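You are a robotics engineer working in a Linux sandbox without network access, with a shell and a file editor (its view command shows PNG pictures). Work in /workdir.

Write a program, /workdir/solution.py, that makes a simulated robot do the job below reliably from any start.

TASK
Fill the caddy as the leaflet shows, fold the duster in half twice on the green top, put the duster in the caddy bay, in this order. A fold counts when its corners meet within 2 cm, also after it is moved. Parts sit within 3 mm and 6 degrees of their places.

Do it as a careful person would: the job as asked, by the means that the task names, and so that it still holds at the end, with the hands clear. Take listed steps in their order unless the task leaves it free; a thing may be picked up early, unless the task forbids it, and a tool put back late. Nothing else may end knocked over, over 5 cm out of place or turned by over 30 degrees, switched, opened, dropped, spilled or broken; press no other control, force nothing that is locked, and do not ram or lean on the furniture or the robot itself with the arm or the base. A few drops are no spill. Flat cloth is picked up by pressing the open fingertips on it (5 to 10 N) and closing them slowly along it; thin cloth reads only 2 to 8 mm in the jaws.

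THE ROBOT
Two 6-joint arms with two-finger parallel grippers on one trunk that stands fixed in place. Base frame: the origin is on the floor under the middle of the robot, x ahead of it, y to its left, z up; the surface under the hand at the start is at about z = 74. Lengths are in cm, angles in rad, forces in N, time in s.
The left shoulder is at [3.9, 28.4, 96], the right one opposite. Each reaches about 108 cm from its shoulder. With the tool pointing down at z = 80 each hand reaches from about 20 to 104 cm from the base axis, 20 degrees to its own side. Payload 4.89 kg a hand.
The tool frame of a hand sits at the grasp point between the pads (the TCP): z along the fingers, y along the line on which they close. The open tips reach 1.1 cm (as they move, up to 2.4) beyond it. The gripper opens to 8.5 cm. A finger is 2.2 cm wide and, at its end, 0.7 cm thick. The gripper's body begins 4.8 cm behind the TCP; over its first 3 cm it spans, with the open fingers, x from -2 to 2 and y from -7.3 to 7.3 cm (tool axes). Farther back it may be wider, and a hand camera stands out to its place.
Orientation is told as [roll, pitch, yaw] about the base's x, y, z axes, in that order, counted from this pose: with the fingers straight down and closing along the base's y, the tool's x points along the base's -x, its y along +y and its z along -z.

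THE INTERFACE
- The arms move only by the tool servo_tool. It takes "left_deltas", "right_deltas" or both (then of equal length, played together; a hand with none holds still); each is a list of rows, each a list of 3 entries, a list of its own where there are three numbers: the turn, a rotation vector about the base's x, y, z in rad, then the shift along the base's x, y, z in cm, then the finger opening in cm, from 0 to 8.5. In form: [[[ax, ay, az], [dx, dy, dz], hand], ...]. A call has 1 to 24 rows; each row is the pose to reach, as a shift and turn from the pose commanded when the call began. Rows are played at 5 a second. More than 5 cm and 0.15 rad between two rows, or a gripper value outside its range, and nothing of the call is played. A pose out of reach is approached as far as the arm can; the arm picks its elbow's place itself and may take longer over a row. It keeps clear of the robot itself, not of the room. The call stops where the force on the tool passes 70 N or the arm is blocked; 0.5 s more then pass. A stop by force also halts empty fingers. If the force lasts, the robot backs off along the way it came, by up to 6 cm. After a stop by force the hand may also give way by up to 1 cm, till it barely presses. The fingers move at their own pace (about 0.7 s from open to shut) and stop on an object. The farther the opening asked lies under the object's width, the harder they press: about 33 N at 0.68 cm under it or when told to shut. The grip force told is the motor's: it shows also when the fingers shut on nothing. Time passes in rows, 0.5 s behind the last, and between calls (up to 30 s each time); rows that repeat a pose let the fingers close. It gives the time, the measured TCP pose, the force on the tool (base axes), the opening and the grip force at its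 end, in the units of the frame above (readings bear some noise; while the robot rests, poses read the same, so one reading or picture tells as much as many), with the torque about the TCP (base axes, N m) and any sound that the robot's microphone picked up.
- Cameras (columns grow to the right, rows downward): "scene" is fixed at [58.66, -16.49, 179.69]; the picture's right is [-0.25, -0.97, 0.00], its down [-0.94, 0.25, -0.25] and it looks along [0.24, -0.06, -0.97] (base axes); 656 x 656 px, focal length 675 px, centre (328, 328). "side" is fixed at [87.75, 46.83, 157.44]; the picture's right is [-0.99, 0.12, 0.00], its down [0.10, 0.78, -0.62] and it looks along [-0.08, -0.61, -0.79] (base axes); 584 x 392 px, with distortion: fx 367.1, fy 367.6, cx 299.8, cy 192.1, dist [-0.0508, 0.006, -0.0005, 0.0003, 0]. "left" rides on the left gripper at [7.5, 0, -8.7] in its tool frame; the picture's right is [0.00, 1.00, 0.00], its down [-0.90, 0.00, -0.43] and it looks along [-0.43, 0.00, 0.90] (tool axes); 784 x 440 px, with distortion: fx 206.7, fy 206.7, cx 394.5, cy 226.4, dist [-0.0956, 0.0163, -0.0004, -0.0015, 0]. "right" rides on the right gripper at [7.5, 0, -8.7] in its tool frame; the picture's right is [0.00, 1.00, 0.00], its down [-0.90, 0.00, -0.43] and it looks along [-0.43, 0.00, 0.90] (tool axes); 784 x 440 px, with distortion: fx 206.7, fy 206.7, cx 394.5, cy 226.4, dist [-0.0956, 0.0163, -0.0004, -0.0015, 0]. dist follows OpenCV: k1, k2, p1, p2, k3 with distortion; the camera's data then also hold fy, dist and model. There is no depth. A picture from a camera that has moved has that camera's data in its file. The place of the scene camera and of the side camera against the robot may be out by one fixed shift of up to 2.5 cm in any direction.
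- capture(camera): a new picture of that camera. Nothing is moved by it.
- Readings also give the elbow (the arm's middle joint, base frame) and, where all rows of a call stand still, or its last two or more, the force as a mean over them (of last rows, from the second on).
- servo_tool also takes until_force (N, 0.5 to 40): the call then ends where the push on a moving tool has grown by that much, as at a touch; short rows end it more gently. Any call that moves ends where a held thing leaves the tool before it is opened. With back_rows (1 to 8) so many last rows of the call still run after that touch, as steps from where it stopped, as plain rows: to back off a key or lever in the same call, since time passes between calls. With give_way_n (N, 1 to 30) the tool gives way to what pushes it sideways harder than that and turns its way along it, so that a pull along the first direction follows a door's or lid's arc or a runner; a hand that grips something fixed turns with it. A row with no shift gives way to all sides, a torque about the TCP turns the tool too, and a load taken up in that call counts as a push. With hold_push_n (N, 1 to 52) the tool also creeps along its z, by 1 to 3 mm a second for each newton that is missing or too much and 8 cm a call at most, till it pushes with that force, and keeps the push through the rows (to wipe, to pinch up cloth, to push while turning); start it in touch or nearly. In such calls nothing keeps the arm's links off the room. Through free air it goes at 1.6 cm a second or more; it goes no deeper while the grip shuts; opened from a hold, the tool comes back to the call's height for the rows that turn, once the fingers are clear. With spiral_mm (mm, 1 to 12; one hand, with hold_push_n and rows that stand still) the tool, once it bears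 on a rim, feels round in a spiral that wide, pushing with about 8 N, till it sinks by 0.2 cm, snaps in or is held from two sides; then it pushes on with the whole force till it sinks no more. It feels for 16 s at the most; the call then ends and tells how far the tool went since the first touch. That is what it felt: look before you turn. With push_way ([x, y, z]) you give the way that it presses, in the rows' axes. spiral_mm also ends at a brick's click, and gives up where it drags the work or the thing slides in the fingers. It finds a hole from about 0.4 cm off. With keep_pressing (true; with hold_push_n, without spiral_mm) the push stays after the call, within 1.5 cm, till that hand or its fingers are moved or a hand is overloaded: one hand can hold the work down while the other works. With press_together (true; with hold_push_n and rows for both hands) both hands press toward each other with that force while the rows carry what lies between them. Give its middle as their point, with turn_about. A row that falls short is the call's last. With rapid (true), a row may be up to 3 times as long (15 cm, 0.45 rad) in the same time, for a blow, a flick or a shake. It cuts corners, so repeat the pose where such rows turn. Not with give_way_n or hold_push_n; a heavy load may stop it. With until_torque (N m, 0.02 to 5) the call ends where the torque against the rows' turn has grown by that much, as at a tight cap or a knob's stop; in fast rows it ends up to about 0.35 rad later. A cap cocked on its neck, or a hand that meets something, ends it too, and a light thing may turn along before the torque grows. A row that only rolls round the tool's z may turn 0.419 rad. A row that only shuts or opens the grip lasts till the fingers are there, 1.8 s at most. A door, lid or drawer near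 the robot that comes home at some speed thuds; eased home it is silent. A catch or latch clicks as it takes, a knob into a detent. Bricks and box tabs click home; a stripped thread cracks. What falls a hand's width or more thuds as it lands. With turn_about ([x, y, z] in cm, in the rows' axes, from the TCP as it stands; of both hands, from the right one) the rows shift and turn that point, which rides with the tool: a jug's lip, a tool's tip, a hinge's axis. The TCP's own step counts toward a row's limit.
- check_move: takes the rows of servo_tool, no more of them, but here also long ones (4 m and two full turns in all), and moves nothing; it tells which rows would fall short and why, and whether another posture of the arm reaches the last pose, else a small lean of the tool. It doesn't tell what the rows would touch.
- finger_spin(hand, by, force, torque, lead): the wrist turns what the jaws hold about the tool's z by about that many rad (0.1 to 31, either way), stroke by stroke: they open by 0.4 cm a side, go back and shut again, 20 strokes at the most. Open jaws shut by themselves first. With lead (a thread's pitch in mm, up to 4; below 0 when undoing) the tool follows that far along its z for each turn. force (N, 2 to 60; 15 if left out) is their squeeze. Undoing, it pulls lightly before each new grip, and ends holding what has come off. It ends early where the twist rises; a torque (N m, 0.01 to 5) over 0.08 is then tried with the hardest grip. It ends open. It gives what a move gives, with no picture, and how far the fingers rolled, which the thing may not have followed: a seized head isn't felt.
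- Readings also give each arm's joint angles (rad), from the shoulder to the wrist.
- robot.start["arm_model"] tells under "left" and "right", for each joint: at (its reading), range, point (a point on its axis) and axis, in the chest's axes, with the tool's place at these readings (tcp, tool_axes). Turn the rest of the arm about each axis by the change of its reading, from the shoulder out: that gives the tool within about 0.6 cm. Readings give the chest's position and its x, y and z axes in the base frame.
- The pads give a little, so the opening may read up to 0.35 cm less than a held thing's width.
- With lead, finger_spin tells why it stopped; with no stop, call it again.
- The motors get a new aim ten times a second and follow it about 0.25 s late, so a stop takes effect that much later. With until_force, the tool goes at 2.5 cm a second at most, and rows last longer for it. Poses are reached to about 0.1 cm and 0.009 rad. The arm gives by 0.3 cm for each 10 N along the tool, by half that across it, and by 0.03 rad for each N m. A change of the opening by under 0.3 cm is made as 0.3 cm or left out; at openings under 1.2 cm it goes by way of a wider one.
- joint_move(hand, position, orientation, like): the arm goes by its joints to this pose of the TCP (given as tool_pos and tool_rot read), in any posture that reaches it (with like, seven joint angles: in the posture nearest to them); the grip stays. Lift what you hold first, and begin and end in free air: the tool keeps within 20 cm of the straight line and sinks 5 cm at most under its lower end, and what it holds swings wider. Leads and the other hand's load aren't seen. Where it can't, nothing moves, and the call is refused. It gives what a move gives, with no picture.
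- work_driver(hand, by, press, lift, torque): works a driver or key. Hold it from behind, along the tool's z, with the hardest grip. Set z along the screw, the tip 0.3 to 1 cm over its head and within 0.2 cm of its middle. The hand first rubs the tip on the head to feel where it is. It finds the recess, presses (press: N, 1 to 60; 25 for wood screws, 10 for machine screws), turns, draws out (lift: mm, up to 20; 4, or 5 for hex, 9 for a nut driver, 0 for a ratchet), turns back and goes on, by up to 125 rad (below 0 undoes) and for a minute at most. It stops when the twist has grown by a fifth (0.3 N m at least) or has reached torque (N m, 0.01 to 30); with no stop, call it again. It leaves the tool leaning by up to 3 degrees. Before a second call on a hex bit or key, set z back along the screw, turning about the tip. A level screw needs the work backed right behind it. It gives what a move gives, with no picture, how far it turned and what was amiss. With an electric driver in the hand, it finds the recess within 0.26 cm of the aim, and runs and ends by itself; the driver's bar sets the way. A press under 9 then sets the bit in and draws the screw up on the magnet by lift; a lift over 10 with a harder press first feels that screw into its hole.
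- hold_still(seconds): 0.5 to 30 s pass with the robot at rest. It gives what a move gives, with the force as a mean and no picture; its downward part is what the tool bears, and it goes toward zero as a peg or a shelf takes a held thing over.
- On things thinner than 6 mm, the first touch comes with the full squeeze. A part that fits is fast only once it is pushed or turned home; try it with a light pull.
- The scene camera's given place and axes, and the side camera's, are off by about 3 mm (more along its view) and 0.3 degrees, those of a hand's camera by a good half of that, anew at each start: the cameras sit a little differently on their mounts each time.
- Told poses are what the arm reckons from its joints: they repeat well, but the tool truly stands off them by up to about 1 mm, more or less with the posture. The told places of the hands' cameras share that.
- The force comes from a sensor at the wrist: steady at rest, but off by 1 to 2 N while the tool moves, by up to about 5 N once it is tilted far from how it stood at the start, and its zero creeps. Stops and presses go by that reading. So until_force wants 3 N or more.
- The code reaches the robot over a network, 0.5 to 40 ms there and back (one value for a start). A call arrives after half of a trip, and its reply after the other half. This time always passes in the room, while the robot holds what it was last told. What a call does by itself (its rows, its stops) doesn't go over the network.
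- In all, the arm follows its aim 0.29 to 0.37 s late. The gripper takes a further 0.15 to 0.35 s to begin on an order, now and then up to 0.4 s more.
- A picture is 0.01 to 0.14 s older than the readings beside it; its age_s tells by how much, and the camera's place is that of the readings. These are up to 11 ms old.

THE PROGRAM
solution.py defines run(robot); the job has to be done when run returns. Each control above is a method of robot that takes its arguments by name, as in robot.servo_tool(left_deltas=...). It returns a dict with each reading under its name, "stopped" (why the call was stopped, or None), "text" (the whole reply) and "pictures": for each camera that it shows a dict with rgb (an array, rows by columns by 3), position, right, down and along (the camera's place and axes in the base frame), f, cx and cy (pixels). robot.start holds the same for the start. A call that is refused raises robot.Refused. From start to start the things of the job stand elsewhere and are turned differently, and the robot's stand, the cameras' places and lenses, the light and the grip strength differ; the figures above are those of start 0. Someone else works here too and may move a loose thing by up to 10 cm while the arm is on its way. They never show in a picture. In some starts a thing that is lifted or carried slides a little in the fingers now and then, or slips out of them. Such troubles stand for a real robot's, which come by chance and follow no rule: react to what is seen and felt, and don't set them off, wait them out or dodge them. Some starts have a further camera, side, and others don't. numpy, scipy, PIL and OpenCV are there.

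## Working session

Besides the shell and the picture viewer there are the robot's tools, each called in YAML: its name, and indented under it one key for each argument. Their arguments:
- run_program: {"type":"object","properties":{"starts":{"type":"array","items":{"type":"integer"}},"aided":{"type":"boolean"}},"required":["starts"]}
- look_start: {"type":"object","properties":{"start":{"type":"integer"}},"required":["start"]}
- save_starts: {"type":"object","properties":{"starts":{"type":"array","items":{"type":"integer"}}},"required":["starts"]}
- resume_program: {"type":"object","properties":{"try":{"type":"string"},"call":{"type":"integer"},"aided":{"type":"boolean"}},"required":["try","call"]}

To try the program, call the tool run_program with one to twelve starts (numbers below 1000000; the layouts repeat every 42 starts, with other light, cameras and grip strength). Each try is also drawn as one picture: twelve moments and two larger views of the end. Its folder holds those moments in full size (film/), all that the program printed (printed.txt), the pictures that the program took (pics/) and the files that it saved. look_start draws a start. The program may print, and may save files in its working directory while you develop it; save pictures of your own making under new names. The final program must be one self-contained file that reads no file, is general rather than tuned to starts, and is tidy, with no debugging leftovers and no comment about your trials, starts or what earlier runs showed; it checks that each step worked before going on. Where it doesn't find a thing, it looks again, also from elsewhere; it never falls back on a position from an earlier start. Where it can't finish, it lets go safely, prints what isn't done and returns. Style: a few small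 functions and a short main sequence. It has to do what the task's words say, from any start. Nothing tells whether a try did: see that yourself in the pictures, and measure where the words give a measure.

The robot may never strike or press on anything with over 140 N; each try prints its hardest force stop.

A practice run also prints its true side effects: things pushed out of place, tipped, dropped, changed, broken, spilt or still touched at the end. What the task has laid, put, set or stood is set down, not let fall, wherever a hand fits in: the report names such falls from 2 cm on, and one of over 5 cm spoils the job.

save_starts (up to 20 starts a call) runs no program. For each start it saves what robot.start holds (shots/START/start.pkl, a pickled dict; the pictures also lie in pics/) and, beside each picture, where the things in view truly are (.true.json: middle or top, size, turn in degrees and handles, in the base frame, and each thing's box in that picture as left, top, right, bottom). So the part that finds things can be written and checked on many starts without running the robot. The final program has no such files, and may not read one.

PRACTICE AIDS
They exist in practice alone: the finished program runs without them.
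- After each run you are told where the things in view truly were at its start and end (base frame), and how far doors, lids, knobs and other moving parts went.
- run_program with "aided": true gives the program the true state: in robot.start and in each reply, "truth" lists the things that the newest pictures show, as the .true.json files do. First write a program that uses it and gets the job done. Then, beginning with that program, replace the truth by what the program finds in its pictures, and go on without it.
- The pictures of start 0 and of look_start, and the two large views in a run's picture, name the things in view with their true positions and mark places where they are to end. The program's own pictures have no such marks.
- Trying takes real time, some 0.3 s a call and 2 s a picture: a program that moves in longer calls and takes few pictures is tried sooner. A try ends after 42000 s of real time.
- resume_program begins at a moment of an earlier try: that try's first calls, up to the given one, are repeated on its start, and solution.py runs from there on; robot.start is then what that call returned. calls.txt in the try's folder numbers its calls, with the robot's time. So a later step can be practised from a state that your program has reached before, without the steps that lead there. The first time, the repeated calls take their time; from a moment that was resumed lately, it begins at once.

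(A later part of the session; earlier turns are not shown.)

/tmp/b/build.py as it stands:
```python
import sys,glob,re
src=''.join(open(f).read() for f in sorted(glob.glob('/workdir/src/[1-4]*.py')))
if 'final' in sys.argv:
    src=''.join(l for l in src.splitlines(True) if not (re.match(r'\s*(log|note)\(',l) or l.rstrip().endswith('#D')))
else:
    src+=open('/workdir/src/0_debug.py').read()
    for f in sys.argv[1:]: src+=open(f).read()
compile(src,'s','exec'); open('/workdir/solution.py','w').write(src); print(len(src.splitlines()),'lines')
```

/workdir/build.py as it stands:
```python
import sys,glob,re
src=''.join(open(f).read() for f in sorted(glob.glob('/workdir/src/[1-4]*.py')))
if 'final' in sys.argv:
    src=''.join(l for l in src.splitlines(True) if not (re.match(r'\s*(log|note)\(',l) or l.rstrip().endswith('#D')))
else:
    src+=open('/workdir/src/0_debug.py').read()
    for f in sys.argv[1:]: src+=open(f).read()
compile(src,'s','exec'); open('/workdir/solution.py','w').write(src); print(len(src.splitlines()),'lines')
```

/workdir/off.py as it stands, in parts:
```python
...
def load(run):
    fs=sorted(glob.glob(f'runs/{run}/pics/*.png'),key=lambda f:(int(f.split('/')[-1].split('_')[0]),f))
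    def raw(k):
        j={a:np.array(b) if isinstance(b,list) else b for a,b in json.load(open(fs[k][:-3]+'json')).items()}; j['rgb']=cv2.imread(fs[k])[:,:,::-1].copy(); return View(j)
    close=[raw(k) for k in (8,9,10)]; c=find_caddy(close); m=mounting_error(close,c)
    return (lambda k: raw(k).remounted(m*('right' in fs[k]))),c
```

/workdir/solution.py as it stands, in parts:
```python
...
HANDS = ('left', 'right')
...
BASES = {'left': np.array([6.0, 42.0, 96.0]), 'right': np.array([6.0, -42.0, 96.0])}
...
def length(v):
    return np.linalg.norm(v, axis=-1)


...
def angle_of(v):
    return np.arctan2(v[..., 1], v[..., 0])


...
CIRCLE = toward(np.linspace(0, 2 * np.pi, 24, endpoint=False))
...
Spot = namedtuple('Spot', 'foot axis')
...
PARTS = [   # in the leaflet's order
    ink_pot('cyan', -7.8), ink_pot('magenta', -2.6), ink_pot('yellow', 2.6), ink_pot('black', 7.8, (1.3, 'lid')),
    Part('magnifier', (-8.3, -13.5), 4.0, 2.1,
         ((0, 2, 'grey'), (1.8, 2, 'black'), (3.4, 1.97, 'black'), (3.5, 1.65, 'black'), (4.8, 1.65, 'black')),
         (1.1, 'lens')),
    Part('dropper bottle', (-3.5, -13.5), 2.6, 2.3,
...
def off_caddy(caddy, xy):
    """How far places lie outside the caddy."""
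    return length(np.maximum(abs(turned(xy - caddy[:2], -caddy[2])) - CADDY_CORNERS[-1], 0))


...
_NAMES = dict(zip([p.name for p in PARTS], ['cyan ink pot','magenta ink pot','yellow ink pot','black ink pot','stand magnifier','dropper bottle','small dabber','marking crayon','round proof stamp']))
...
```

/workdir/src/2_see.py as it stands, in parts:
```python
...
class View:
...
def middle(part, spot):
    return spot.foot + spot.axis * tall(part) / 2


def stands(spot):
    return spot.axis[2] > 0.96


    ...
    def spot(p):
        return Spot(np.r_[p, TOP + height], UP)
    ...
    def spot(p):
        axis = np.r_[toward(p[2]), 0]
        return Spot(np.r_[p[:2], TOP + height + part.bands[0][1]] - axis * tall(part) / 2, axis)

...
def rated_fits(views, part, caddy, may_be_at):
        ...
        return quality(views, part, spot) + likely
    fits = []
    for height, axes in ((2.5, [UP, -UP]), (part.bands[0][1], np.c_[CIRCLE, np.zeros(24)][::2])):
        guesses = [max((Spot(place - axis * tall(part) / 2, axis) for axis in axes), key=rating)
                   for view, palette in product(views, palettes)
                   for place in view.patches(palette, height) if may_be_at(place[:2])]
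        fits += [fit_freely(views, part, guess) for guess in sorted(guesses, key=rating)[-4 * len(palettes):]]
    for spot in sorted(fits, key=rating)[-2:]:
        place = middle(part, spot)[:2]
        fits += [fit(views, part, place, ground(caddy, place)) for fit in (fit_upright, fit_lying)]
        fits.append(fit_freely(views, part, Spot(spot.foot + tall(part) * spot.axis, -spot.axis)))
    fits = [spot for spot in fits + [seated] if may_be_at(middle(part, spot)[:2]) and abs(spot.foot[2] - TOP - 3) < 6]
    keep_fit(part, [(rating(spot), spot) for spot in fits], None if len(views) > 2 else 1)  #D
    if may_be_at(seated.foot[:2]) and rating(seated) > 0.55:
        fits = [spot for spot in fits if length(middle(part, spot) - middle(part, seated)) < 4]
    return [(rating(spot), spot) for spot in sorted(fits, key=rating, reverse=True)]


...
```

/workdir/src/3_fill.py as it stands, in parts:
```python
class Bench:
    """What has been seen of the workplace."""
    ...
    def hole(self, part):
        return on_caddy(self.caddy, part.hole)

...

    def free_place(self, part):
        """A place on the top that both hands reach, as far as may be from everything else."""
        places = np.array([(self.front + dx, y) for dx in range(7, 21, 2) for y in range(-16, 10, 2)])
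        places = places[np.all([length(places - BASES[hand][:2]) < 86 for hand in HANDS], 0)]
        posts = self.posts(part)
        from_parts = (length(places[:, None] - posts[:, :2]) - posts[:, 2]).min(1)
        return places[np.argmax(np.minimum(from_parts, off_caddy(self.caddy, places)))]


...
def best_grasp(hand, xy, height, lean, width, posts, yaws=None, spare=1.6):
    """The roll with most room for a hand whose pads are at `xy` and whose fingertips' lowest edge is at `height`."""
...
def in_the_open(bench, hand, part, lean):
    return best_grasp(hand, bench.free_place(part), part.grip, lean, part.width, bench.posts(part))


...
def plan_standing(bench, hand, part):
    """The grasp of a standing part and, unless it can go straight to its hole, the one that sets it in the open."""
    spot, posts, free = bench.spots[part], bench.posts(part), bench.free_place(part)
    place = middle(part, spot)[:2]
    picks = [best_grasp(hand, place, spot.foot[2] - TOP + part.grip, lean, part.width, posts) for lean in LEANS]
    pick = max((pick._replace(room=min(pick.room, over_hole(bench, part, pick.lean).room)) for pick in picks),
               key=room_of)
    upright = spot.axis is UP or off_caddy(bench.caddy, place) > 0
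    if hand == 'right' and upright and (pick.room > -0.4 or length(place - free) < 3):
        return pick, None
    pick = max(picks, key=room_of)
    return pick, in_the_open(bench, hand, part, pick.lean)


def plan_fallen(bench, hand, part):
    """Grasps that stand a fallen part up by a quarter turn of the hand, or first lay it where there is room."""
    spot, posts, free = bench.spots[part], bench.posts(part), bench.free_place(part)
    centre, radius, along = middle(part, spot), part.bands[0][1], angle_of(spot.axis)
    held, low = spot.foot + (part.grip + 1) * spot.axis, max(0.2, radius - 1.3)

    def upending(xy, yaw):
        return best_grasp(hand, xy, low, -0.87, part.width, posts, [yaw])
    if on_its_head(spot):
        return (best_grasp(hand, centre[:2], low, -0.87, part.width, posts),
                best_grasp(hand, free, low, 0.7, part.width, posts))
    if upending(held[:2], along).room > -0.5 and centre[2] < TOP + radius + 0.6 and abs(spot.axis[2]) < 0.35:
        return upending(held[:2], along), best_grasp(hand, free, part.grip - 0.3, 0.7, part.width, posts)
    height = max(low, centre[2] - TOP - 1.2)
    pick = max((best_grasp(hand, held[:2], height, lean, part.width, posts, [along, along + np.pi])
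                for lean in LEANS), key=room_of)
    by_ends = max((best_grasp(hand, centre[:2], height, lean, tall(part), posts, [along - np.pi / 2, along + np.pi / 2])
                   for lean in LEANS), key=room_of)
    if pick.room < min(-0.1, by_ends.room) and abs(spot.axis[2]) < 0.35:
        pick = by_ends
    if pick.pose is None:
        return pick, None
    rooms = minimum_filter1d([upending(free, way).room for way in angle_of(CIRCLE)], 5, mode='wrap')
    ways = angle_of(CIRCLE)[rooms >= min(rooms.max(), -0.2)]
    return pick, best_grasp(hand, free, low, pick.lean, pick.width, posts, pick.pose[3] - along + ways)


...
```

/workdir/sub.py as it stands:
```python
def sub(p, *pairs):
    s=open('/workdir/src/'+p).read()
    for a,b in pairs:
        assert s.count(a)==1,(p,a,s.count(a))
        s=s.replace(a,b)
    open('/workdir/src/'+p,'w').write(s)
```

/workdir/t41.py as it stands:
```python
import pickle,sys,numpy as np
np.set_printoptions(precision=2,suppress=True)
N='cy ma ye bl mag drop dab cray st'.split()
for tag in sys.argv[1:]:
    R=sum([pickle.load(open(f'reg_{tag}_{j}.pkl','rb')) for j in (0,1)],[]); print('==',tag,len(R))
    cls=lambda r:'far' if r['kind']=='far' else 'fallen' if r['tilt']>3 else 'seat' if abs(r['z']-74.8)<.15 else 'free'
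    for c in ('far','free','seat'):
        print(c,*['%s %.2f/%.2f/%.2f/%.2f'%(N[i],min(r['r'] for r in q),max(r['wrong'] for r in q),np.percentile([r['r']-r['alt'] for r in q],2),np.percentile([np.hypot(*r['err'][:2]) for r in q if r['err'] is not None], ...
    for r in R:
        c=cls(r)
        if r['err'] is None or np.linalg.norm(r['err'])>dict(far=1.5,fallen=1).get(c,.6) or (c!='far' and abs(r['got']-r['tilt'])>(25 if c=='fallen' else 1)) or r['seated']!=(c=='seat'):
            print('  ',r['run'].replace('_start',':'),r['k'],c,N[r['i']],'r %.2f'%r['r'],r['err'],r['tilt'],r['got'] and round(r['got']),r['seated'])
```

```bash
cd /workdir && cat src/0_debug.py | cut -c1-200; ls runs/071_start65 | head -8; grep -n "" runs/071_start65/log.txt | cut -c1-170 | tail -75; cat zp.py
```

```text
import pickle as _pickle
_LOG = open('log.txt', 'w'); _KEEP = []; _T = {}
_NAMES = dict(zip([p.name for p in PARTS], ['cyan ink pot','magenta ink pot','yellow ink pot','black ink pot','stand magnifier','dropper bottle','small dabber','marking crayon','round proof stamp']))
def log(*a):
    print(*[np.round(x, 2).tolist() if isinstance(x, (np.ndarray, float)) else x for x in a], file=_LOG, flush=True)
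def keep(reply, hand):
    _T.update({t['name']: t for t in reply.get('truth', [])}); _T['t'] = reply.get('t')
    _KEEP.append(1)
    _pickle.dump(dict(pic=reply['pictures'][hand], truth=reply.get('truth'), hand=hand, t=reply.get('t')), open('k%03d.pkl' % len(_KEEP), 'wb'))
def keep_fit(part, rated, near):
    _T['rated'] = rated
    r, s = max(rated, key=lambda p: p[0], default=(0, None)); t = _T.get(_NAMES[part.name])
    e = None if s is None or t is None else middle(part, s) - t['centre']
    bad = s is None or r < 0.55 or s.axis is not UP or (e is not None and length(e) > (0.6 if near is None else 0.2))
    log('  fit' + ('!' if bad else ''), len(_KEEP), part.name, 'far' if near is None else 'near', r, s and s.foot, s and (s.axis is UP or s.axis), 'err', e, t and t['tilt'])
def note(tag, c=None):
    d = _T.get('duster'); own = d and np.array(d['own_corners'])
    log(tag, 'k', len(_KEEP), 't', _T.get('t'), own if own is None else str(own.round(1).tolist()).replace(' ', ''), d and d['lies_open'])
    _T.setdefault('notes', []).append(dict(tag=tag, k=len(_KEEP), c=c, own=own, marks=[])); _pickle.dump(_T['notes'], open('notes.pkl', 'wb'))
def mark(*p):
    _T['notes'][-1]['marks'] = p; _pickle.dump(_T['notes'], open('notes.pkl', 'wb'))
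calls.txt
film
film.png
k001.pkl
k002.pkl
k003.pkl
k004.pkl
k005.pkl
26:   spiral [-0.12, -0.1, -0.04]
27:  fit 34 magnifier near 0.94 [67.84, -59.28, 74.8] True err [0.14, 0.02, 0.0] 0
28:  fit 36 dropper bottle near 1.13 [78.7, -28.85, 74.0] True err [0.0, 0.05, 0.0] 0
29:  fit 39 dropper bottle near 1.1 [69.11, -63.85, 74.8] True err [0.01, 0.05, 0.0] 0
30:  fit 41 dabber near 0.85 [88.47, -44.68, 74.0] True err [0.07, 0.02, 0.0] 0
31:   spiral [0.41, -0.31, 0.56]
32:  fit! 44 dabber near 0.76 [70.38, -67.5, 75.28] [-0.35, 0.12, 0.93] err [0.18, 0.02, -0.4] 23
33:   right pick -1.3 [69.85, -67.31, 77.34, -0.34, 0.82, -0.29] 0.87 1.7 aside [68.74, -6.38, 75.04, -0.52, 0.76, -0.44]
34:   blocked [0.08, -0.04, 4.39, 0.0, 0.0, -0.0]
35:  fit! 46 dabber near 0.76 [70.38, -67.53, 75.27] [-0.35, 0.13, 0.93] err [0.18, 0.01, -0.41] 23
36:   right pick -1.37 [69.85, -67.33, 77.33, -0.37, 0.82, -0.31] 0.87 1.7 aside [68.74, -6.38, 75.04, -0.52, 0.76, -0.44]
37:   blocked [-0.03, -0.03, 4.28, -0.0, -0.0, 0.0]
38:  fit! 48 dabber near 0.77 [70.37, -67.64, 75.35] [-0.35, 0.17, 0.92] err [0.17, -0.0, -0.35] 23
39:   right pick -1.32 [69.12, -67.04, 76.55, -0.45, 0.0, -0.0] 0.0 1.7 aside [68.08, -6.0, 74.2, -0.52, 0.0, -0.0]
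40:   blocked [-0.01, -0.0, 3.02, 0.0, 0.0, -0.0]
41:  fit! 50 dabber near 0.79 [70.4, -67.65, 75.37] [-0.36, 0.17, 0.92] err [0.17, -0.01, -0.35] 23
42:   right pick -1.35 [69.11, -67.03, 76.55, -0.44, 0.0, -0.0] 0.0 1.7 aside [68.08, -6.0, 74.2, -0.52, 0.0, -0.0]
43:   blocked [-0.0, -0.05, 3.04, 0.0, 0.0, 0.0]
44:  fit! 52 dabber near 0.79 [70.42, -67.64, 75.29] [-0.36, 0.16, 0.92] err [0.19, -0.01, -0.42] 23
45:   right pick -1.35 [69.14, -67.05, 76.48, -0.43, 0.0, -0.0] 0.0 1.7 aside [68.08, -6.0, 74.2, -0.52, 0.0, -0.0]
46:   blocked [0.03, 0.06, 3.09, 0.0, 0.0, -0.0]
47:  fit! 54 dabber near 0.75 [70.28, -67.51, 75.38] [-0.34, 0.13, 0.93] err [0.11, 0.02, -0.3] 23
48:   right pick -1.3 [69.79, -67.32, 77.45, -0.36, 0.82, -0.31] 0.87 1.7 aside [68.74, -6.38, 75.04, -0.52, 0.76, -0.44]
49:   blocked [0.07, -0.02, 4.25, 0.0, 0.01, 0.0]
50:  fit! 56 dabber near 0.76 [70.28, -67.5, 75.45] [-0.33, 0.13, 0.93] err [0.12, 0.04, -0.22] 23
51:   right pick -1.36 [69.8, -67.31, 77.53, -0.38, 0.81, -0.32] 0.87 1.7 aside [68.74, -6.38, 75.04, -0.52, 0.76, -0.44]
52:   blocked [0.05, -0.05, 4.06, -0.0, 0.0, -0.0]
53:  fit! 58 dabber near 0.76 [70.25, -67.48, 75.41] [-0.32, 0.12, 0.94] err [0.11, 0.03, -0.25] 23
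54:   right pick -1.27 [69.8, -67.32, 77.49, -0.35, 0.82, -0.3] 0.87 1.7 aside [68.74, -6.38, 75.04, -0.52, 0.76, -0.44]
55:   blocked [-0.03, -0.02, 4.03, 0.0, 0.0, 0.0]
56:  fit! 60 dabber near 0.76 [70.36, -67.56, 75.32] [-0.35, 0.14, 0.93] err [0.16, 0.0, -0.36] 23
57:   right pick -1.4 [69.82, -67.34, 77.38, -0.38, 0.81, -0.32] 0.87 1.7 aside [68.74, -6.38, 75.04, -0.52, 0.76, -0.44]
58:   blocked [0.06, -0.0, 4.21, -0.0, 0.01, -0.01]
59:  fit! 62 dabber near 0.77 [70.37, -67.51, 75.36] [-0.35, 0.14, 0.93] err [0.15, 0.04, -0.33] 23
60:   right pick -1.33 [69.81, -67.3, 77.41, -0.37, 0.81, -0.31] 0.87 1.7 aside [68.74, -6.38, 75.04, -0.52, 0.76, -0.44]
61:   blocked [-0.03, 0.01, 4.2, 0.0, 0.01, 0.0]
62:  fit! 64 dabber near 0.75 [70.37, -67.53, 75.26] [-0.35, 0.13, 0.93] err [0.17, 0.0, -0.42] 23
63:   right pick -1.33 [69.84, -67.34, 77.32, -0.35, 0.82, -0.3] 0.87 1.7 aside [68.74, -6.38, 75.04, -0.52, 0.76, -0.44]
64:   blocked [0.1, -0.05, 4.25, -0.01, -0.0, 0.0]
65:  fit! 66 dabber near 0.78 [70.37, -67.57, 75.4] [-0.35, 0.15, 0.93] err [0.17, 0.03, -0.29] 23
66:   right pick -1.42 [69.13, -67.02, 76.61, -0.42, 0.0, -0.0] 0.0 1.7 aside [68.08, -6.0, 74.2, -0.52, 0.0, -0.0]
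67:   blocked [0.05, -0.0, 2.91, -0.0, -0.0, 0.0]
68:  fit! 68 dabber near 0.78 [70.32, -67.76, 75.34] [-0.34, 0.18, 0.92] err [0.14, -0.08, -0.36] 23
69:   right pick -1.17 [69.1, -67.1, 76.54, -0.5, 0.0, -0.0] 0.0 1.7 aside [68.08, -6.0, 74.2, -0.52, 0.0, -0.0]
70:   blocked [0.04, -0.02, 3.02, -0.0, -0.0, 0.0]
71:  fit! 70 dabber near 0.8 [70.33, -67.72, 75.28] [-0.34, 0.18, 0.92] err [0.15, -0.06, -0.42] 23
72:   right pick -1.2 [69.12, -67.08, 76.48, -0.49, 0.0, -0.0] 0.0 1.7 aside [68.08, -6.0, 74.2, -0.52, 0.0, -0.0]
73:   blocked [0.02, 0.02, 3.01, -0.0, -0.0, -0.0]
74:  fit! 72 dabber near 0.76 [70.28, -67.46, 75.41] [-0.33, 0.11, 0.94] err [0.11, 0.02, -0.26] 23
75:   right pick -1.18 [69.81, -67.31, 77.49, -0.31, 0.83, -0.27] 0.87 1.7 aside [68.74, -6.38, 75.04, -0.52, 0.76, -0.44]
76:   blocked [0.05, 0.01, 4.22, -0.0, -0.0, 0.0]
77:  fit! 74 dabber near 0.77 [70.3, -67.5, 75.31] [-0.33, 0.13, 0.94] err [0.15, 0.02, -0.35] 23
78:   right pick -1.36 [69.83, -67.32, 77.39, -0.37, 0.81, -0.31] 0.87 1.7 aside [68.74, -6.38, 75.04, -0.52, 0.76, -0.44]
79:   blocked [-0.03, 0.04, 4.25, 0.0, -0.0, 0.0]
80:  fit! 76 dabber near 0.77 [70.26, -67.51, 75.38] [-0.32, 0.13, 0.94] err [0.12, 0.04, -0.28] 23
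81:   right pick -1.41 [69.81, -67.32, 77.46, -0.39, 0.81, -0.33] 0.87 1.7 aside [68.74, -6.38, 75.04, -0.52, 0.76, -0.44]
82:   blocked [0.01, 0.04, 4.1, -0.0, 0.01, -0.0]
83:  fit! 78 dabber near 0.76 [70.36, -67.47, 75.3] [-0.34, 0.12, 0.93] err [0.16, 0.05, -0.38] 23
84:   right pick -1.28 [69.84, -67.29, 77.36, -0.34, 0.82, -0.29] 0.87 1.7 aside [68.74, -6.38, 75.04, -0.52, 0.76, -0.44]
85:   blocked [0.09, -0.03, 4.26, -0.0, 0.0, -0.0]
86:  fit! 80 dabber near 0.76 [70.35, -67.54, 75.35] [-0.34, 0.14, 0.93] err [0.15, 0.02, -0.34] 23
87:   right pick -1.4 [69.82, -67.33, 77.41, -0.38, 0.81, -0.33] 0.87 1.7 aside [68.74, -6.38, 75.04, -0.52, 0.76, -0.44]
88:   blocked [0.05, -0.06, 4.16, 0.0, 0.0, 0.0]
89:  fit! 82 dabber near 0.76 [70.36, -67.5, 75.33] [-0.35, 0.13, 0.93] err [0.16, 0.05, -0.35] 23
90:   right pick -1.36 [69.83, -67.29, 77.39, -0.37, 0.81, -0.32] 0.87 1.7 aside [68.74, -6.38, 75.04, -0.52, 0.76, -0.44]
91:   blocked [0.01, -0.06, 4.18, -0.01, -0.0, -0.0]
92:  fit! 84 dabber near 0.78 [70.31, -67.73, 75.29] [-0.33, 0.18, 0.93] err [0.16, -0.07, -0.4] 23
93:   right pick -1.12 [69.14, -67.09, 76.5, -0.5, 0.0, -0.0] 0.0 1.7 aside [68.08, -6.0, 74.2, -0.52, 0.0, -0.0]
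94:   blocked [-0.02, 0.01, 2.96, 0.0, 0.0, -0.0]
95:  fit! 86 dabber near 0.79 [70.28, -67.67, 75.4] [-0.33, 0.16, 0.93] err [0.12, -0.04, -0.29] 23
96:   right pick -1.3 [69.09, -67.08, 76.61, -0.46, 0.0, -0.0] 0.0 1.7 aside [68.08, -6.0, 74.2, -0.52, 0.0, -0.0]
97:   blocked [-0.01, 0.04, 2.94, 0.0, 0.0, -0.0]
98:  fit! 88 dabber near 0.78 [70.37, -67.58, 75.36] [-0.35, 0.15, 0.93] err [0.17, 0.01, -0.33] 23
99:   right pick -1.43 [69.12, -67.04, 76.57, -0.41, 0.0, -0.0] 0.0 1.7 aside [68.08, -6.0, 74.2, -0.52, 0.0, -0.0]
100:   blocked [-0.02, 0.04, 2.73, -0.0, -0.0, -0.0]
import sys,json,glob,cv2,numpy as np
ims=[]
for a in sys.argv[1:]:
    run,p,ks=a.split(':'); p=np.array(eval(p)); fs=sorted(glob.glob(f'runs/{run}/pics/*.png'),key=lambda f:(int(f.split('/')[-1].split('_')[0]),f))
    for k in eval('['+ks+']'):
        j=json.load(open(fs[k][:-3]+'json')); im=cv2.imread(fs[k]); L=np.array([[j['f'],0,j['cx']],[0,j['fy'],j['cy']],[0,0,1]])
        im=cv2.undistort(im,L,np.array(j['dist'])); s=L@np.array([j['right'],j['down'],j['along']])@(p-j['position'])
        n=int(14*j['f']/s[2]); im=cv2.getRectSubPix(im,(n,n),(s[0]/s[2],s[1]/s[2]))
        ims.append(cv2.resize(im,(200,200),interpolation=cv2.INTER_CUBIC))
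n=min(len(ims),5); ims+=[ims[0]*0]*(-len(ims)%n)
cv2.imwrite('v/m.png',np.vstack([np.hstack(ims[i:i+n]) for i in range(0,len(ims),n)]))
```

```bash
cd /workdir && head -27 runs/071_start65/log.txt | cut -c1-150 | grep -v " far "; python zp.py 071_start65:69.5,-67,77:41,42,45,46,47; python - <<'E'
import pickle,numpy as np
for k in (8,33,36,38,39,41,42,43):
    d=pickle.load(open(f'runs/071_start65/k{k:03d}.pkl','rb'))
    print(k,[(t['name'][:6],np.round(t['centre'],2).tolist(),t.get('turn',t.get('yaw')),t['tilt']) for t in d['truth'] if t['name'] in('caddy','small dabber')])
E
```

```text
bearings 61.86 61.08 [82.84, -63.67, -1.3] [0.15, 0.25, -0.67, 0.03, -0.14, 0.06]
 39.6
  fit 11 cyan ink pot near 0.94 [97.7, -6.24, 74.0] True err [0.0, 0.06, 0.0] 0
  fit 14 cyan ink pot near 0.69 [73.89, -58.07, 74.8] True err [-0.01, 0.03, -0.0] 0
  fit 16 magenta ink pot near 0.95 [95.23, -37.65, 74.0] True err [0.03, 0.05, 0.0] 0
  fit 19 magenta ink pot near 0.72 [75.31, -63.03, 74.8] True err [0.01, -0.03, -0.0] 0
  fit 21 yellow ink pot near 0.95 [86.98, -30.08, 74.0] True err [-0.02, 0.02, 0.0] 0
  fit 24 yellow ink pot near 0.68 [76.67, -68.02, 74.8] True err [-0.03, -0.02, -0.0] 0
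  fit! 26 magnifier near 0.52 [96.4, -30.32, 76.0] [-0.9, -0.44, 0.0] err [8.35, -25.67, -0.4] 0
  fit 26 black ink pot near 0.91 [93.61, -31.55, 74.0] True err [0.01, -0.05, 0.0] 0
  fit! 29 magnifier near 0.48 [78.31, -73.19, 74.1] [-0.05, 0.04, 1.0] err [-7.7, -67.4, 0.09] 0
  fit 29 black ink pot near 0.76 [78.06, -73.05, 74.8] True err [-0.04, -0.05, -0.0] 0
  fit 31 magnifier near 0.97 [85.96, -5.71, 74.0] True err [0.06, -0.01, 0.0] 0
   caddy? [83.04, -63.71, -1.3] 0.46 7167.0
   spiral [-0.12, -0.1, -0.04]
  fit 34 magnifier near 0.94 [67.84, -59.28, 74.8] True err [0.14, 0.02, 0.0] 0
8 [('caddy', [82.9, -63.6, 75.1], -74.0, 0), ('small ', [88.4, -44.7, 76.6], -38.0, 0)]
33 [('caddy', [82.9, -63.6, 75.1], -74.0, 0), ('small ', [88.4, -44.7, 76.6], -38.0, 0)]
36 [('caddy', [82.9, -63.6, 75.1], -74.0, 0), ('small ', [88.4, -44.7, 76.6], -38.0, 0)]
38 [('caddy', [82.9, -63.6, 75.1], -74.0, 0), ('small ', [88.4, -44.7, 76.6], -38.0, 0)]
39 [('caddy', [82.9, -63.6, 75.1], -74.0, 0), ('small ', [88.4, -44.7, 76.6], -38.0, 0)]
41 [('caddy', [82.9, -63.6, 75.1], -74.0, 0), ('small ', [88.4, -44.7, 76.6], -38.0, 0)]
42 [('caddy', [82.9, -63.6, 75.1], -74.0, 0), ('small ', [70.1, -67.6, 85.5], -85.0, 3)]
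43 [('caddy', [83.0, -63.6, 75.1], -74.0, 0), ('small ', [69.3, -67.2, 78.1], -96.0, 23)]
```

View /workdir/v/m.png

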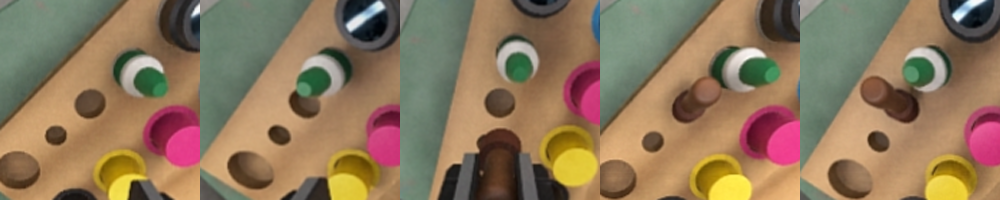

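```bash
cd /workdir && head -27 runs/071_start65/log.txt | cut -c1-150 | grep " far " | tail -4; cat off.py; grep -n -i "spiral" runs/071_start65/calls.txt | cut -c1-300 | head; sed -n 95,112p runs/071_start65/calls.txt | cut -c1-200
```

```text
  fit 9 dropper bottle far 1.03 [78.91, -28.76, 74.0] True err [0.21, 0.14, 0.0] 0
  fit 9 dabber far 0.73 [88.6, -44.69, 74.0] True err [0.2, 0.01, 0.0] 0
  fit 9 crayon far 0.78 [83.38, -24.46, 74.0] True err [0.28, 0.14, 0.0] 0
  fit 9 stamp far 0.81 [77.13, -14.49, 74.0] True err [0.33, 0.21, 0.0] 0
import json,glob,cv2,numpy as np,sys
import solution as S
from solution import *
np.set_printoptions(precision=2,suppress=True)
def load(run):
    fs=sorted(glob.glob(f'runs/{run}/pics/*.png'),key=lambda f:(int(f.split('/')[-1].split('_')[0]),f))
    def raw(k):
        j={a:np.array(b) if isinstance(b,list) else b for a,b in json.load(open(fs[k][:-3]+'json')).items()}; j['rgb']=cv2.imread(fs[k])[:,:,::-1].copy(); return View(j)
    close=[raw(k) for k in (8,9,10)]; c=find_caddy(close); m=mounting_error(close,c)
    return (lambda k: raw(k).remounted(m*('right' in fs[k]))),c
95 190.9 s capture
96 199.4 s servo_tool
97 199.4 s capture
98 201.4 s servo_tool
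99 201.4 s capture
100 205.3 s servo_tool
101 209.6 s servo_tool
102 211.6 s servo_tool
103 212.8 s servo_tool
104 217.3 s servo_tool
105 217.3 s capture
106 218.8 s servo_tool
107 221.1 s servo_tool
108 225.8 s servo_tool
109 227.2 s servo_tool
110 228.6 s servo_tool
111 230.1 s servo_tool
112 230.1 s capture
```

```bash
cd /workdir && python - <<'E'
from sub import sub
sub('2_see.py',("""def stands(spot):
    return spot.axis[2] > 0.96
""","""def grip_point(part, spot):
    return spot.foot + spot.axis * (part.grip + 1)


def stands(spot):
    return spot.axis[2] > 0.85
"""))
sub('3_fill.py',("""    place = middle(part, spot)[:2]
    picks =""","""    place = grip_point(part, spot)[:2]
    picks ="""),("held, low = spot.foot + (part.grip + 1) * spot.axis, max","held, low = grip_point(part, spot), max"))
E
python build.py; sed -n '/^def run/,$p' solution.py; grep -n "capture" runs/071_start65/calls.txt | sed -n 42,45p
```

```text
1304 lines
def run(robot):
    arms, bench = Arms(robot), Bench()
    for number, (_, step) in enumerate(STEPS):
        try:
            step(arms, bench)
            log(['', 'FILLED', 'DONE', ''][number], arms.state['t'])
        except Stuck as trouble:
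            print(f'Stopped: {trouble}. Not done:', '; '.join(name for name, _ in STEPS[number:]))
            break
    arms.withdraw(HANDS)
    for hand in HANDS:
        arms.park_other(hand)
import pickle as _pickle
_LOG = open('log.txt', 'w'); _KEEP = []; _T = {}
_NAMES = dict(zip([p.name for p in PARTS], ['cyan ink pot','magenta ink pot','yellow ink pot','black ink pot','stand magnifier','dropper bottle','small dabber','marking crayon','round proof stamp']))
def log(*a):
    print(*[np.round(x, 2).tolist() if isinstance(x, (np.ndarray, float)) else x for x in a], file=_LOG, flush=True)
def keep(reply, hand):
    _T.update({t['name']: t for t in reply.get('truth', [])}); _T['t'] = reply.get('t')
    _KEEP.append(1)
    _pickle.dump(dict(pic=reply['pictures'][hand], truth=reply.get('truth'), hand=hand, t=reply.get('t')), open('k%03d.pkl' % len(_KEEP), 'wb'))
def keep_fit(part, rated, near):
    _T['rated'] = rated
    r, s = max(rated, key=lambda p: p[0], default=(0, None)); t = _T.get(_NAMES[part.name])
    e = None if s is None or t is None else middle(part, s) - t['centre']
    bad = s is None or r < 0.55 or s.axis is not UP or (e is not None and length(e) > (0.6 if near is None else 0.2))
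    log('  fit' + ('!' if bad else ''), len(_KEEP), part.name, 'far' if near is None else 'near', r, s and s.foot, s and (s.axis is UP or s.axis), 'err', e, t and t['tilt'])
def note(tag, c=None):
    d = _T.get('duster'); own = d and np.array(d['own_corners'])
    log(tag, 'k', len(_KEEP), 't', _T.get('t'), own if own is None else str(own.round(1).tolist()).replace(' ', ''), d and d['lies_open'])
    _T.setdefault('notes', []).append(dict(tag=tag, k=len(_KEEP), c=c, own=own, marks=[])); _pickle.dump(_T['notes'], open('notes.pkl', 'wb'))
def mark(*p):
    _T['notes'][-1]['marks'] = p; _pickle.dump(_T['notes'], open('notes.pkl', 'wb'))
142:142 286.7 s capture
149:149 312.9 s capture
151:151 314.9 s capture
158:158 326.6 s capture
```

resume_program:
  try: "071_start65"
  call: 149
  aided: true

```text
start 65: the program ran to its end; ended at 769 s after 244 calls; force stops 0; side effects: proof dabber on the floor; picture: runs/072_start65/film.png
truly, at the start (base frame, cm): caddy middle [82.9, -63.6, 75.1], turned -74.0 degrees; cyan ink pot middle [97.7, -6.3, 76.1], turned 170.0 degrees; magenta ink pot middle [95.2, -37.7, 76.1], turned -138.0 degrees; yellow ink pot middle [87.0, -30.1, 76.1], turned -88.0 degrees; black ink pot middle [93.6, -31.5, 76.1], turned -120.0 degrees; stand magnifier middle [85.9, -5.7, 76.4], turned 4.0 degrees; dropper bottle middle [78.7, -28.9, 77.5], turned -78.0 degrees; small dabber middle [88.4, -44.7, 76.6], turned -38.0 degrees; round proof stamp middle [76.8, -14.7, 76.5], turned 30.0 degrees; marking crayon middle [83.1, -24.6, 76.3], turned -57.0 degrees; duster middle [80.5, 10.4, 76.3], its own corners [[83.7, 12.3, 74.1], [85.7, 2.7, 76.7], [81.3, 15.6, 77.2], [83.3, 21.9, 74.2]], 21% lying open; green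 top top [97.0, -20.0, 74.0], turned -90.0 degrees; caddy bay top [88.8, -61.9, 74.8], turned -74.0 degrees
truly, at the end (base frame, cm): caddy middle [82.4, -63.7, 75.1], turned -75.0 degrees; cyan ink pot middle [73.5, -58.1, 76.9], turned 112.0 degrees; magenta ink pot middle [74.9, -63.0, 76.9], turned -166.0 degrees; yellow ink pot middle [76.2, -68.1, 76.9], turned -122.0 degrees; black ink pot middle [77.6, -73.1, 76.9], turned -151.0 degrees; stand magnifier middle [67.3, -59.3, 77.2], turned -40.0 degrees; dropper bottle middle [68.5, -63.9, 78.3], turned -168.0 degrees; small dabber middle [34.4, 13.9, 1.0], turned 37.0 degrees; round proof stamp middle [76.8, -14.7, 76.5], turned 30.0 degrees; marking crayon middle [83.1, -24.6, 76.3], turned -57.0 degrees; duster middle [80.5, 10.4, 76.3], its own corners [[83.7, 12.3, 74.1], [85.7, 2.7, 76.7], [81.3, 15.6, 77.2], [83.3, 21.9, 74.2]], 21% lying open; green top top [97.0, -20.0, 74.0], turned -90.0 degrees; caddy bay top [88.3, -62.1, 74.8], turned -75.0 degrees
Stopped: the dabber is not in its hole. Not done: fill the caddy; fold the duster twice and put it in the bay; check that the parts still sit in their holes
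```

```bash
cd /workdir && grep -n -v " far " runs/072_start65/log.txt | cut -c1-170 | sed -n 8,34p; python - <<'E'
import pickle,numpy as np
for k in range(22,34):
    d=pickle.load(open(f'runs/072_start65/k{k:03d}.pkl','rb'))
    print(k,round(d['t']),[(t['name'][:6],np.round(t['centre'],2).tolist(),t['tilt']) for t in d['truth'] if t['name'] in('caddy','small dabber')])
E
```

```text
18:  fit! 17 magnifier near 0.46 [78.38, -73.02, 73.95] [-0.04, 0.02, 1.0] err [10.48, -13.68, -0.86] 0
19:  fit 17 black ink pot near 0.75 [78.13, -72.94, 74.8] True err [0.03, 0.06, -0.0] 0
20:  fit 19 magnifier near 0.94 [67.83, -59.11, 74.8] True err [0.03, 0.19, 0.0] 0
21:  fit 21 dropper bottle near 1.09 [69.11, -63.77, 74.8] True err [0.01, 0.13, 0.0] 0
22:  fit! 23 dabber near 0.78 [70.32, -67.42, 75.41] [-0.34, 0.15, 0.93] err [0.13, 0.17, -0.28] 23
23:   right pick 1.06 [69.09, -66.88, 78.01, -1.53, 0.0, -0.0] 0.0 1.7 aside [68.03, -6.0, 76.6, 0.34, 0.0, 0.0]
24:   stopped in row 15 (right hand): the held thing left the tool; the comm
25:  fit! 25 dabber near 0 None None err None 95
27:  fit! 31 dabber near 0.07 [71.5, -67.65, 71.21] [-0.4, -0.0, 0.92] err [36.06, -81.55, 72.59] 95
29:  fit! 37 dabber near 0.23 [70.71, -65.88, 71.9] [-0.28, -0.33, 0.9] err [35.58, -80.65, 73.23] 95
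32:   aslant [3.48, 6.42]
33:  fit! 47 dabber near 0.42 [70.77, -71.32, 77.3] [-0.29, 0.96, 0.0] err [35.62, -82.73, 76.3] 95
35:  fit! 53 dabber near 0.23 [70.57, -65.77, 71.92] [-0.25, -0.35, 0.9] err [35.53, -80.58, 73.27] 95
38:  fit! 63 dabber near 0.19 [71.43, -67.22, 71.91] [-0.4, -0.02, 0.91] err [35.98, -81.17, 73.29] 95
41:  fit! 73 dabber near 0.42 [70.76, -71.49, 77.3] [-0.29, 0.96, 0.0] err [35.59, -82.91, 76.3] 95
44:  fit! 83 dabber near 0.24 [70.81, -66.79, 71.85] [-0.3, -0.11, 0.95] err [35.65, -80.97, 73.31] 95
47:  fit! 93 dabber near 0.13 [71.43, -67.42, 71.48] [-0.4, -0.02, 0.92] err [35.99, -81.38, 72.86] 95Traceback (most recent call last):
  File "<stdin>", line 4, in <module>
TypeError: type NoneType doesn't define __round__ method
```

```bash
cd /workdir && python - <<'E'
import cv2,glob,numpy as np
fs=[glob.glob(f'shots/{s}/pics/*scene.png')[0] for s in (233,245,228,205)]
cv2.imwrite('v/m.png',np.hstack([cv2.resize(cv2.imread(f),(300,300),interpolation=cv2.INTER_AREA)[20:260] for f in fs]))
E
grep -h -c "left the tool" runs/0[67]*/log.txt | paste -sd' '; grep -l "on the floor" runs/*/*.txt runs/*/*.json 2>/dev/null | head; ls runs/072_start65 | grep -v pkl
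```

```text
0 3 4 4 8 7 1 3 0 5 4 2 6 11 1 2 4 5 4 4 11 5 5 3 6 9 0 2 2 4 5 1 8 2 0 1
calls.txt
film
film.png
log.txt
pics
printed.txt
solution.py
```

View /workdir/v/m.png

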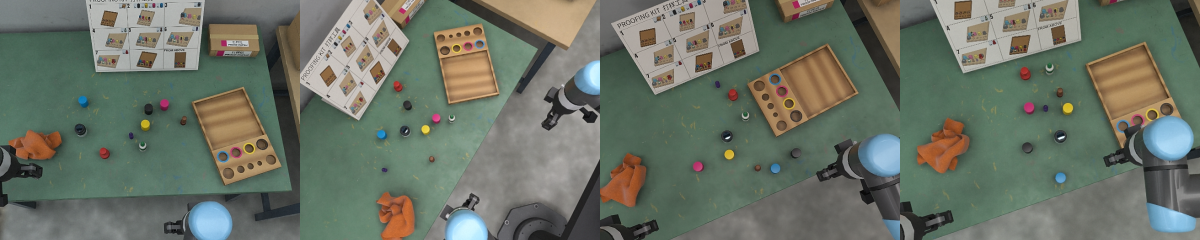

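```bash
cd /workdir && cp solution.py /tmp/sol_old.py && python - <<'E'
from sub import sub
sub('3_fill.py',('''    def free_place(self, part):
        """A place on the top that both hands reach, as far as may be from everything else."""
        places = np.array([(self.front + dx, y) for dx in range(7, 21, 2) for y in range(-16, 10, 2)])
        places = places[np.all([length(places - BASES[hand][:2]) < 86 for hand in HANDS], 0)]
        posts = self.posts(part)
        from_parts = (length(places[:, None] - posts[:, :2]) - posts[:, 2]).min(1)
        return places[np.argmax(np.minimum(from_parts, off_caddy(self.caddy, places)))]
''','''    def free_place(self, hand, part):
        """A place on the top that this hand and the right one reach, with room around it and back from the edge."""
        places = np.array(list(product(self.front + np.arange(7, 26, 2), np.arange(8, self.caddy[1], -2))))
        places = places[np.all([length(places - BASES[side][:2]) < 86 for side in (hand, 'right')], 0)]
        posts = self.posts(part)
        from_parts = (length(places[:, None] - posts[:, :2]) - posts[:, 2]).min(1)
        room = np.minimum(from_parts, off_caddy(self.caddy, places))
        return places[np.argmax(np.minimum(room, 10) + 0.2 * places[:, 0])]
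'''),("best_grasp(hand, bench.free_place(part)","best_grasp(hand, bench.free_place(hand, part)"),
("""bench.posts(part), bench.free_place(part)
    place =""","""bench.posts(part), bench.free_place(hand, part)
    place ="""),("""bench.posts(part), bench.free_place(part)
    centre""","""bench.posts(part), bench.free_place(hand, part)
    centre"""))
E
python build.py; cp /tmp/sol_old.py sol_old.py; cat > t50.py <<'E'
import json,glob,numpy as np,solution as N,sol_old as O
from solution import *
res={0:[],1:[]}
for s in range(210,252):
    T={}
    for f in glob.glob(f'shots/{s}/pics/*.true.json'):
        j=json.load(open(f)); j=j if isinstance(j,list) else j.get('things',j)
        T.update({t['name']:t for t in j})
    if not all(n in T for n in [*N._NAMES.values(),'duster']): continue
    for m,M in enumerate((O,N)):
      for first in (0,4,7):
        b=M.Bench(); g=T['green top']; b.front=(g.get('centre') or g['top'])[0]-36; b.caddy=np.r_[T['caddy']['centre'][:2],np.radians(T['caddy'].get('turn',T['caddy'].get('yaw')))]; b.duster=np.array(T['duster']['centre'][:2])
        for k,p in enumerate(M.PARTS): b.spots[p]=M.Spot(np.r_[T[N._NAMES[p.name]]['centre'][:2],74] if k>=first else np.r_[b.hole(p),74.8],M.UP)
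        p=M.PARTS[first]; free=b.free_place(p) if m==0 else b.free_place('right',p); posts=b.posts(p)
        rooms=minimum_filter1d([best_grasp('right',free,0.3,-0.87,p.width,posts,[w]).room for w in angle_of(CIRCLE)],5,mode='wrap')
        res[m].append((free[0]-b.front,length(free-b.caddy[:2]),length(free-BASES['right'][:2]),rooms.max(),(rooms>-0.2).sum(),best_grasp('right',free,2,0.7,p.width,posts).room))
for m in res: print(len(res[m]),np.percentile(res[m],[0,10,50,90,100],axis=0).round(1).T.tolist())
E
python t50.py
```

```text
1305 lines
126 [[7.0, 7.0, 7.0, 7.0, 19.0], [27.4, 36.8, 44.3, 53.9, 62.2], [58.1, 61.1, 67.4, 73.7, 84.4], [0.4, 0.6, 0.7, 0.8, 0.8], [3.0, 6.0, 12.0, 18.5, 19.0], [0.9, 0.9, 0.9, 0.9, 0.9]]
126 [[7.0, 15.0, 25.0, 25.0, 25.0], [20.0, 27.3, 42.7, 52.9, 56.8], [62.0, 72.7, 80.6, 85.4, 86.0], [-0.4, 0.5, 0.5, 0.6, 0.8], [0.0, 3.0, 5.0, 7.0, 18.0], [0.9, 0.9, 0.9, 0.9, 0.9]]
```

```bash
cd /workdir && python - <<'E'
from sub import sub
sub('3_fill.py',("np.arange(7, 26, 2)","np.arange(7, 22, 2)"),("BASES[side][:2]) < 86","BASES[side][:2]) < 80"))
E
python build.py; python t50.py; sed -i "s/b.free_place('right',p)/b.free_place('left',p)/" t50.py; python t50.py | tail -1
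```

```text
1305 lines
126 [[7.0, 7.0, 7.0, 7.0, 19.0], [27.4, 36.8, 44.3, 53.9, 62.2], [58.1, 61.1, 67.4, 73.7, 84.4], [0.4, 0.6, 0.7, 0.8, 0.8], [3.0, 6.0, 12.0, 18.5, 19.0], [0.9, 0.9, 0.9, 0.9, 0.9]]
126 [[7.0, 13.0, 21.0, 21.0, 21.0], [20.2, 26.8, 41.9, 51.8, 54.2], [62.0, 70.1, 77.7, 79.6, 79.9], [-0.4, 0.5, 0.5, 0.6, 0.8], [0.0, 4.0, 5.0, 8.0, 19.0], [0.9, 0.9, 0.9, 0.9, 0.9]]
126 [[7.0, 11.0, 17.0, 21.0, 21.0], [27.3, 36.3, 46.8, 54.2, 63.0], [63.2, 69.8, 77.7, 79.5, 79.9], [-1.2, 0.5, 0.5, 0.6, 0.8], [0.0, 4.0, 5.0, 9.5, 19.0], [0.9, 0.9, 0.9, 0.9, 0.9]]
```

```bash
cd /workdir && python - <<'E'
from sub import sub
sub('3_fill.py',("np.minimum(room, 10) + 0.2","np.minimum(room, 14) + 0.2"))
E
python build.py; sed -i "s/\[0,10,50,90,100\]/[0,2,10,25,50,90]/" t50.py; python t50.py | tail -1; sed -i "s/b.free_place('left',p)/b.free_place('right',p)/" t50.py; python t50.py | tail -1
```

```text
1305 lines
126 [[7.0, 7.0, 7.0, 9.0, 13.0, 21.0], [27.4, 29.2, 36.1, 40.5, 45.9, 55.9], [58.1, 60.4, 65.9, 69.8, 72.3, 79.3], [-1.2, 0.5, 0.5, 0.5, 0.6, 0.8], [0.0, 1.5, 5.0, 5.0, 8.0, 18.0], [0.9, 0.9, 0.9, 0.9, 0.9, 0.9]]
126 [[7.0, 7.0, 7.0, 11.0, 17.0, 21.0], [20.4, 24.5, 30.2, 35.9, 42.0, 51.1], [58.1, 61.0, 66.4, 70.2, 74.4, 79.6], [-0.4, 0.5, 0.5, 0.5, 0.6, 0.7], [0.0, 2.5, 5.0, 5.0, 7.0, 15.5], [0.9, 0.9, 0.9, 0.9, 0.9, 0.9]]
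```

resume_program:
  try: "071_start65"
  call: 149
  aided: true

```text
start 65: the program ran to its end; ended at 1235 s after 438 calls; force stops 0; side effects: none; picture: runs/073_start65/film.png
truly, at the start (base frame, cm): caddy middle [82.9, -63.6, 75.1], turned -74.0 degrees; cyan ink pot middle [97.7, -6.3, 76.1], turned 170.0 degrees; magenta ink pot middle [95.2, -37.7, 76.1], turned -138.0 degrees; yellow ink pot middle [87.0, -30.1, 76.1], turned -88.0 degrees; black ink pot middle [93.6, -31.5, 76.1], turned -120.0 degrees; stand magnifier middle [85.9, -5.7, 76.4], turned 4.0 degrees; dropper bottle middle [78.7, -28.9, 77.5], turned -78.0 degrees; small dabber middle [88.4, -44.7, 76.6], turned -38.0 degrees; round proof stamp middle [76.8, -14.7, 76.5], turned 30.0 degrees; marking crayon middle [83.1, -24.6, 76.3], turned -57.0 degrees; duster middle [80.5, 10.4, 76.3], its own corners [[83.7, 12.3, 74.1], [85.7, 2.7, 76.7], [81.3, 15.6, 77.2], [83.3, 21.9, 74.2]], 21% lying open; green top top [97.0, -20.0, 74.0], turned -90.0 degrees; caddy bay top [88.8, -61.9, 74.8], turned -74.0 degrees
truly, at the end (base frame, cm): caddy middle [82.4, -63.7, 75.1], turned -75.0 degrees; cyan ink pot middle [73.5, -58.2, 76.9], turned 112.0 degrees; magenta ink pot middle [74.9, -63.0, 76.9], turned -166.0 degrees; yellow ink pot middle [76.2, -68.1, 76.9], turned -122.0 degrees; black ink pot middle [77.6, -73.1, 76.9], turned -151.0 degrees; stand magnifier middle [67.3, -59.4, 77.2], turned -40.0 degrees; dropper bottle middle [68.6, -63.9, 78.3], turned -168.0 degrees; small dabber middle [69.5, -67.6, 77.4], turned -72.0 degrees; round proof stamp middle [71.7, -75.3, 77.3], turned -17.0 degrees; marking crayon middle [70.5, -71.0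, 77.1], turned -140.0 degrees; duster middle [87.0, -61.0, 75.2], its own corners [[78.4, -56.2, 74.9], [78.7, -56.3, 75.1], [78.8, -56.3, 75.2], [79.3, -56.4, 75.4]], 27% lying open; green top top [97.0, -20.0, 74.0], turned -90.0 degrees; caddy bay top [88.3, -62.1, 74.8], turned -75.0 degrees
```

```bash
cd /workdir && grep -n -v " far " runs/073_start65/log.txt | cut -c1-150 | sed -n 12,22p; cat reg.sh; cp reg.txt reg_prev.txt; nproc; (nohup bash reg.sh >/dev/null 2>&1 &) ; cat build.py
```

```text
23:   right pick 1.06 [69.08, -66.92, 78.09, -1.53, 0.0, -0.0] 0.0 1.7 aside [78.04, -38.0, 76.6, -0.13, 0.0, -0.0]
24:  fit 25 dabber near 0.84 [78.7, -37.83, 74.0] True err [-0.1, 0.07, 0.0] 0
25:  fit! 28 dabber near 0.85 [69.61, -67.51, 74.8] True err [0.11, 0.19, -0.0] 0
26:  fit 30 crayon near 0.9 [83.15, -24.55, 74.0] True err [0.05, 0.05, 0.0] 0
27:   spiral [-0.14, -0.01, -0.19]
28:  fit 33 crayon near 0.99 [70.56, -70.98, 74.8] True err [0.06, 0.02, 0.0] 0
29:  fit 35 stamp near 0.92 [76.79, -14.6, 74.0] True err [-0.01, 0.1, 0.0] 0
30:  fit 38 stamp near 1.03 [71.72, -75.28, 74.8] True err [0.02, 0.02, 0.0] 0
31:FILLED 544.6
32:round 0 folds 0 k 39 t None [[83.7,12.3,74.1],[85.7,2.7,76.7],[81.3,15.6,77.2],[83.3,21.9,74.2]] 0.21
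33:   slid [66.04, -2.52] 0.25 15.76 False
cp solution.py old/dbg_new.py
OMP_NUM_THREADS=1 python t40.py dbg_new 0 > a.txt 2>&1 &
OMP_NUM_THREADS=1 python t40.py dbg_new 1 > b.txt 2>&1; wait; cat a.txt b.txt > reg.txt; python t41.py dbg_new >> reg.txt
2
import sys,glob,re
src=''.join(open(f).read() for f in sorted(glob.glob('/workdir/src/[1-4]*.py')))
if 'final' in sys.argv:
    src=''.join(l for l in src.splitlines(True) if not (re.match(r'\s*(log|note)\(',l) or l.rstrip().endswith('#D')))
else:
    src+=open('/workdir/src/0_debug.py').read()
    for f in sys.argv[1:]: src+=open(f).read()
compile(src,'s','exec'); open('/workdir/solution.py','w').write(src); print(len(src.splitlines()),'lines')
```

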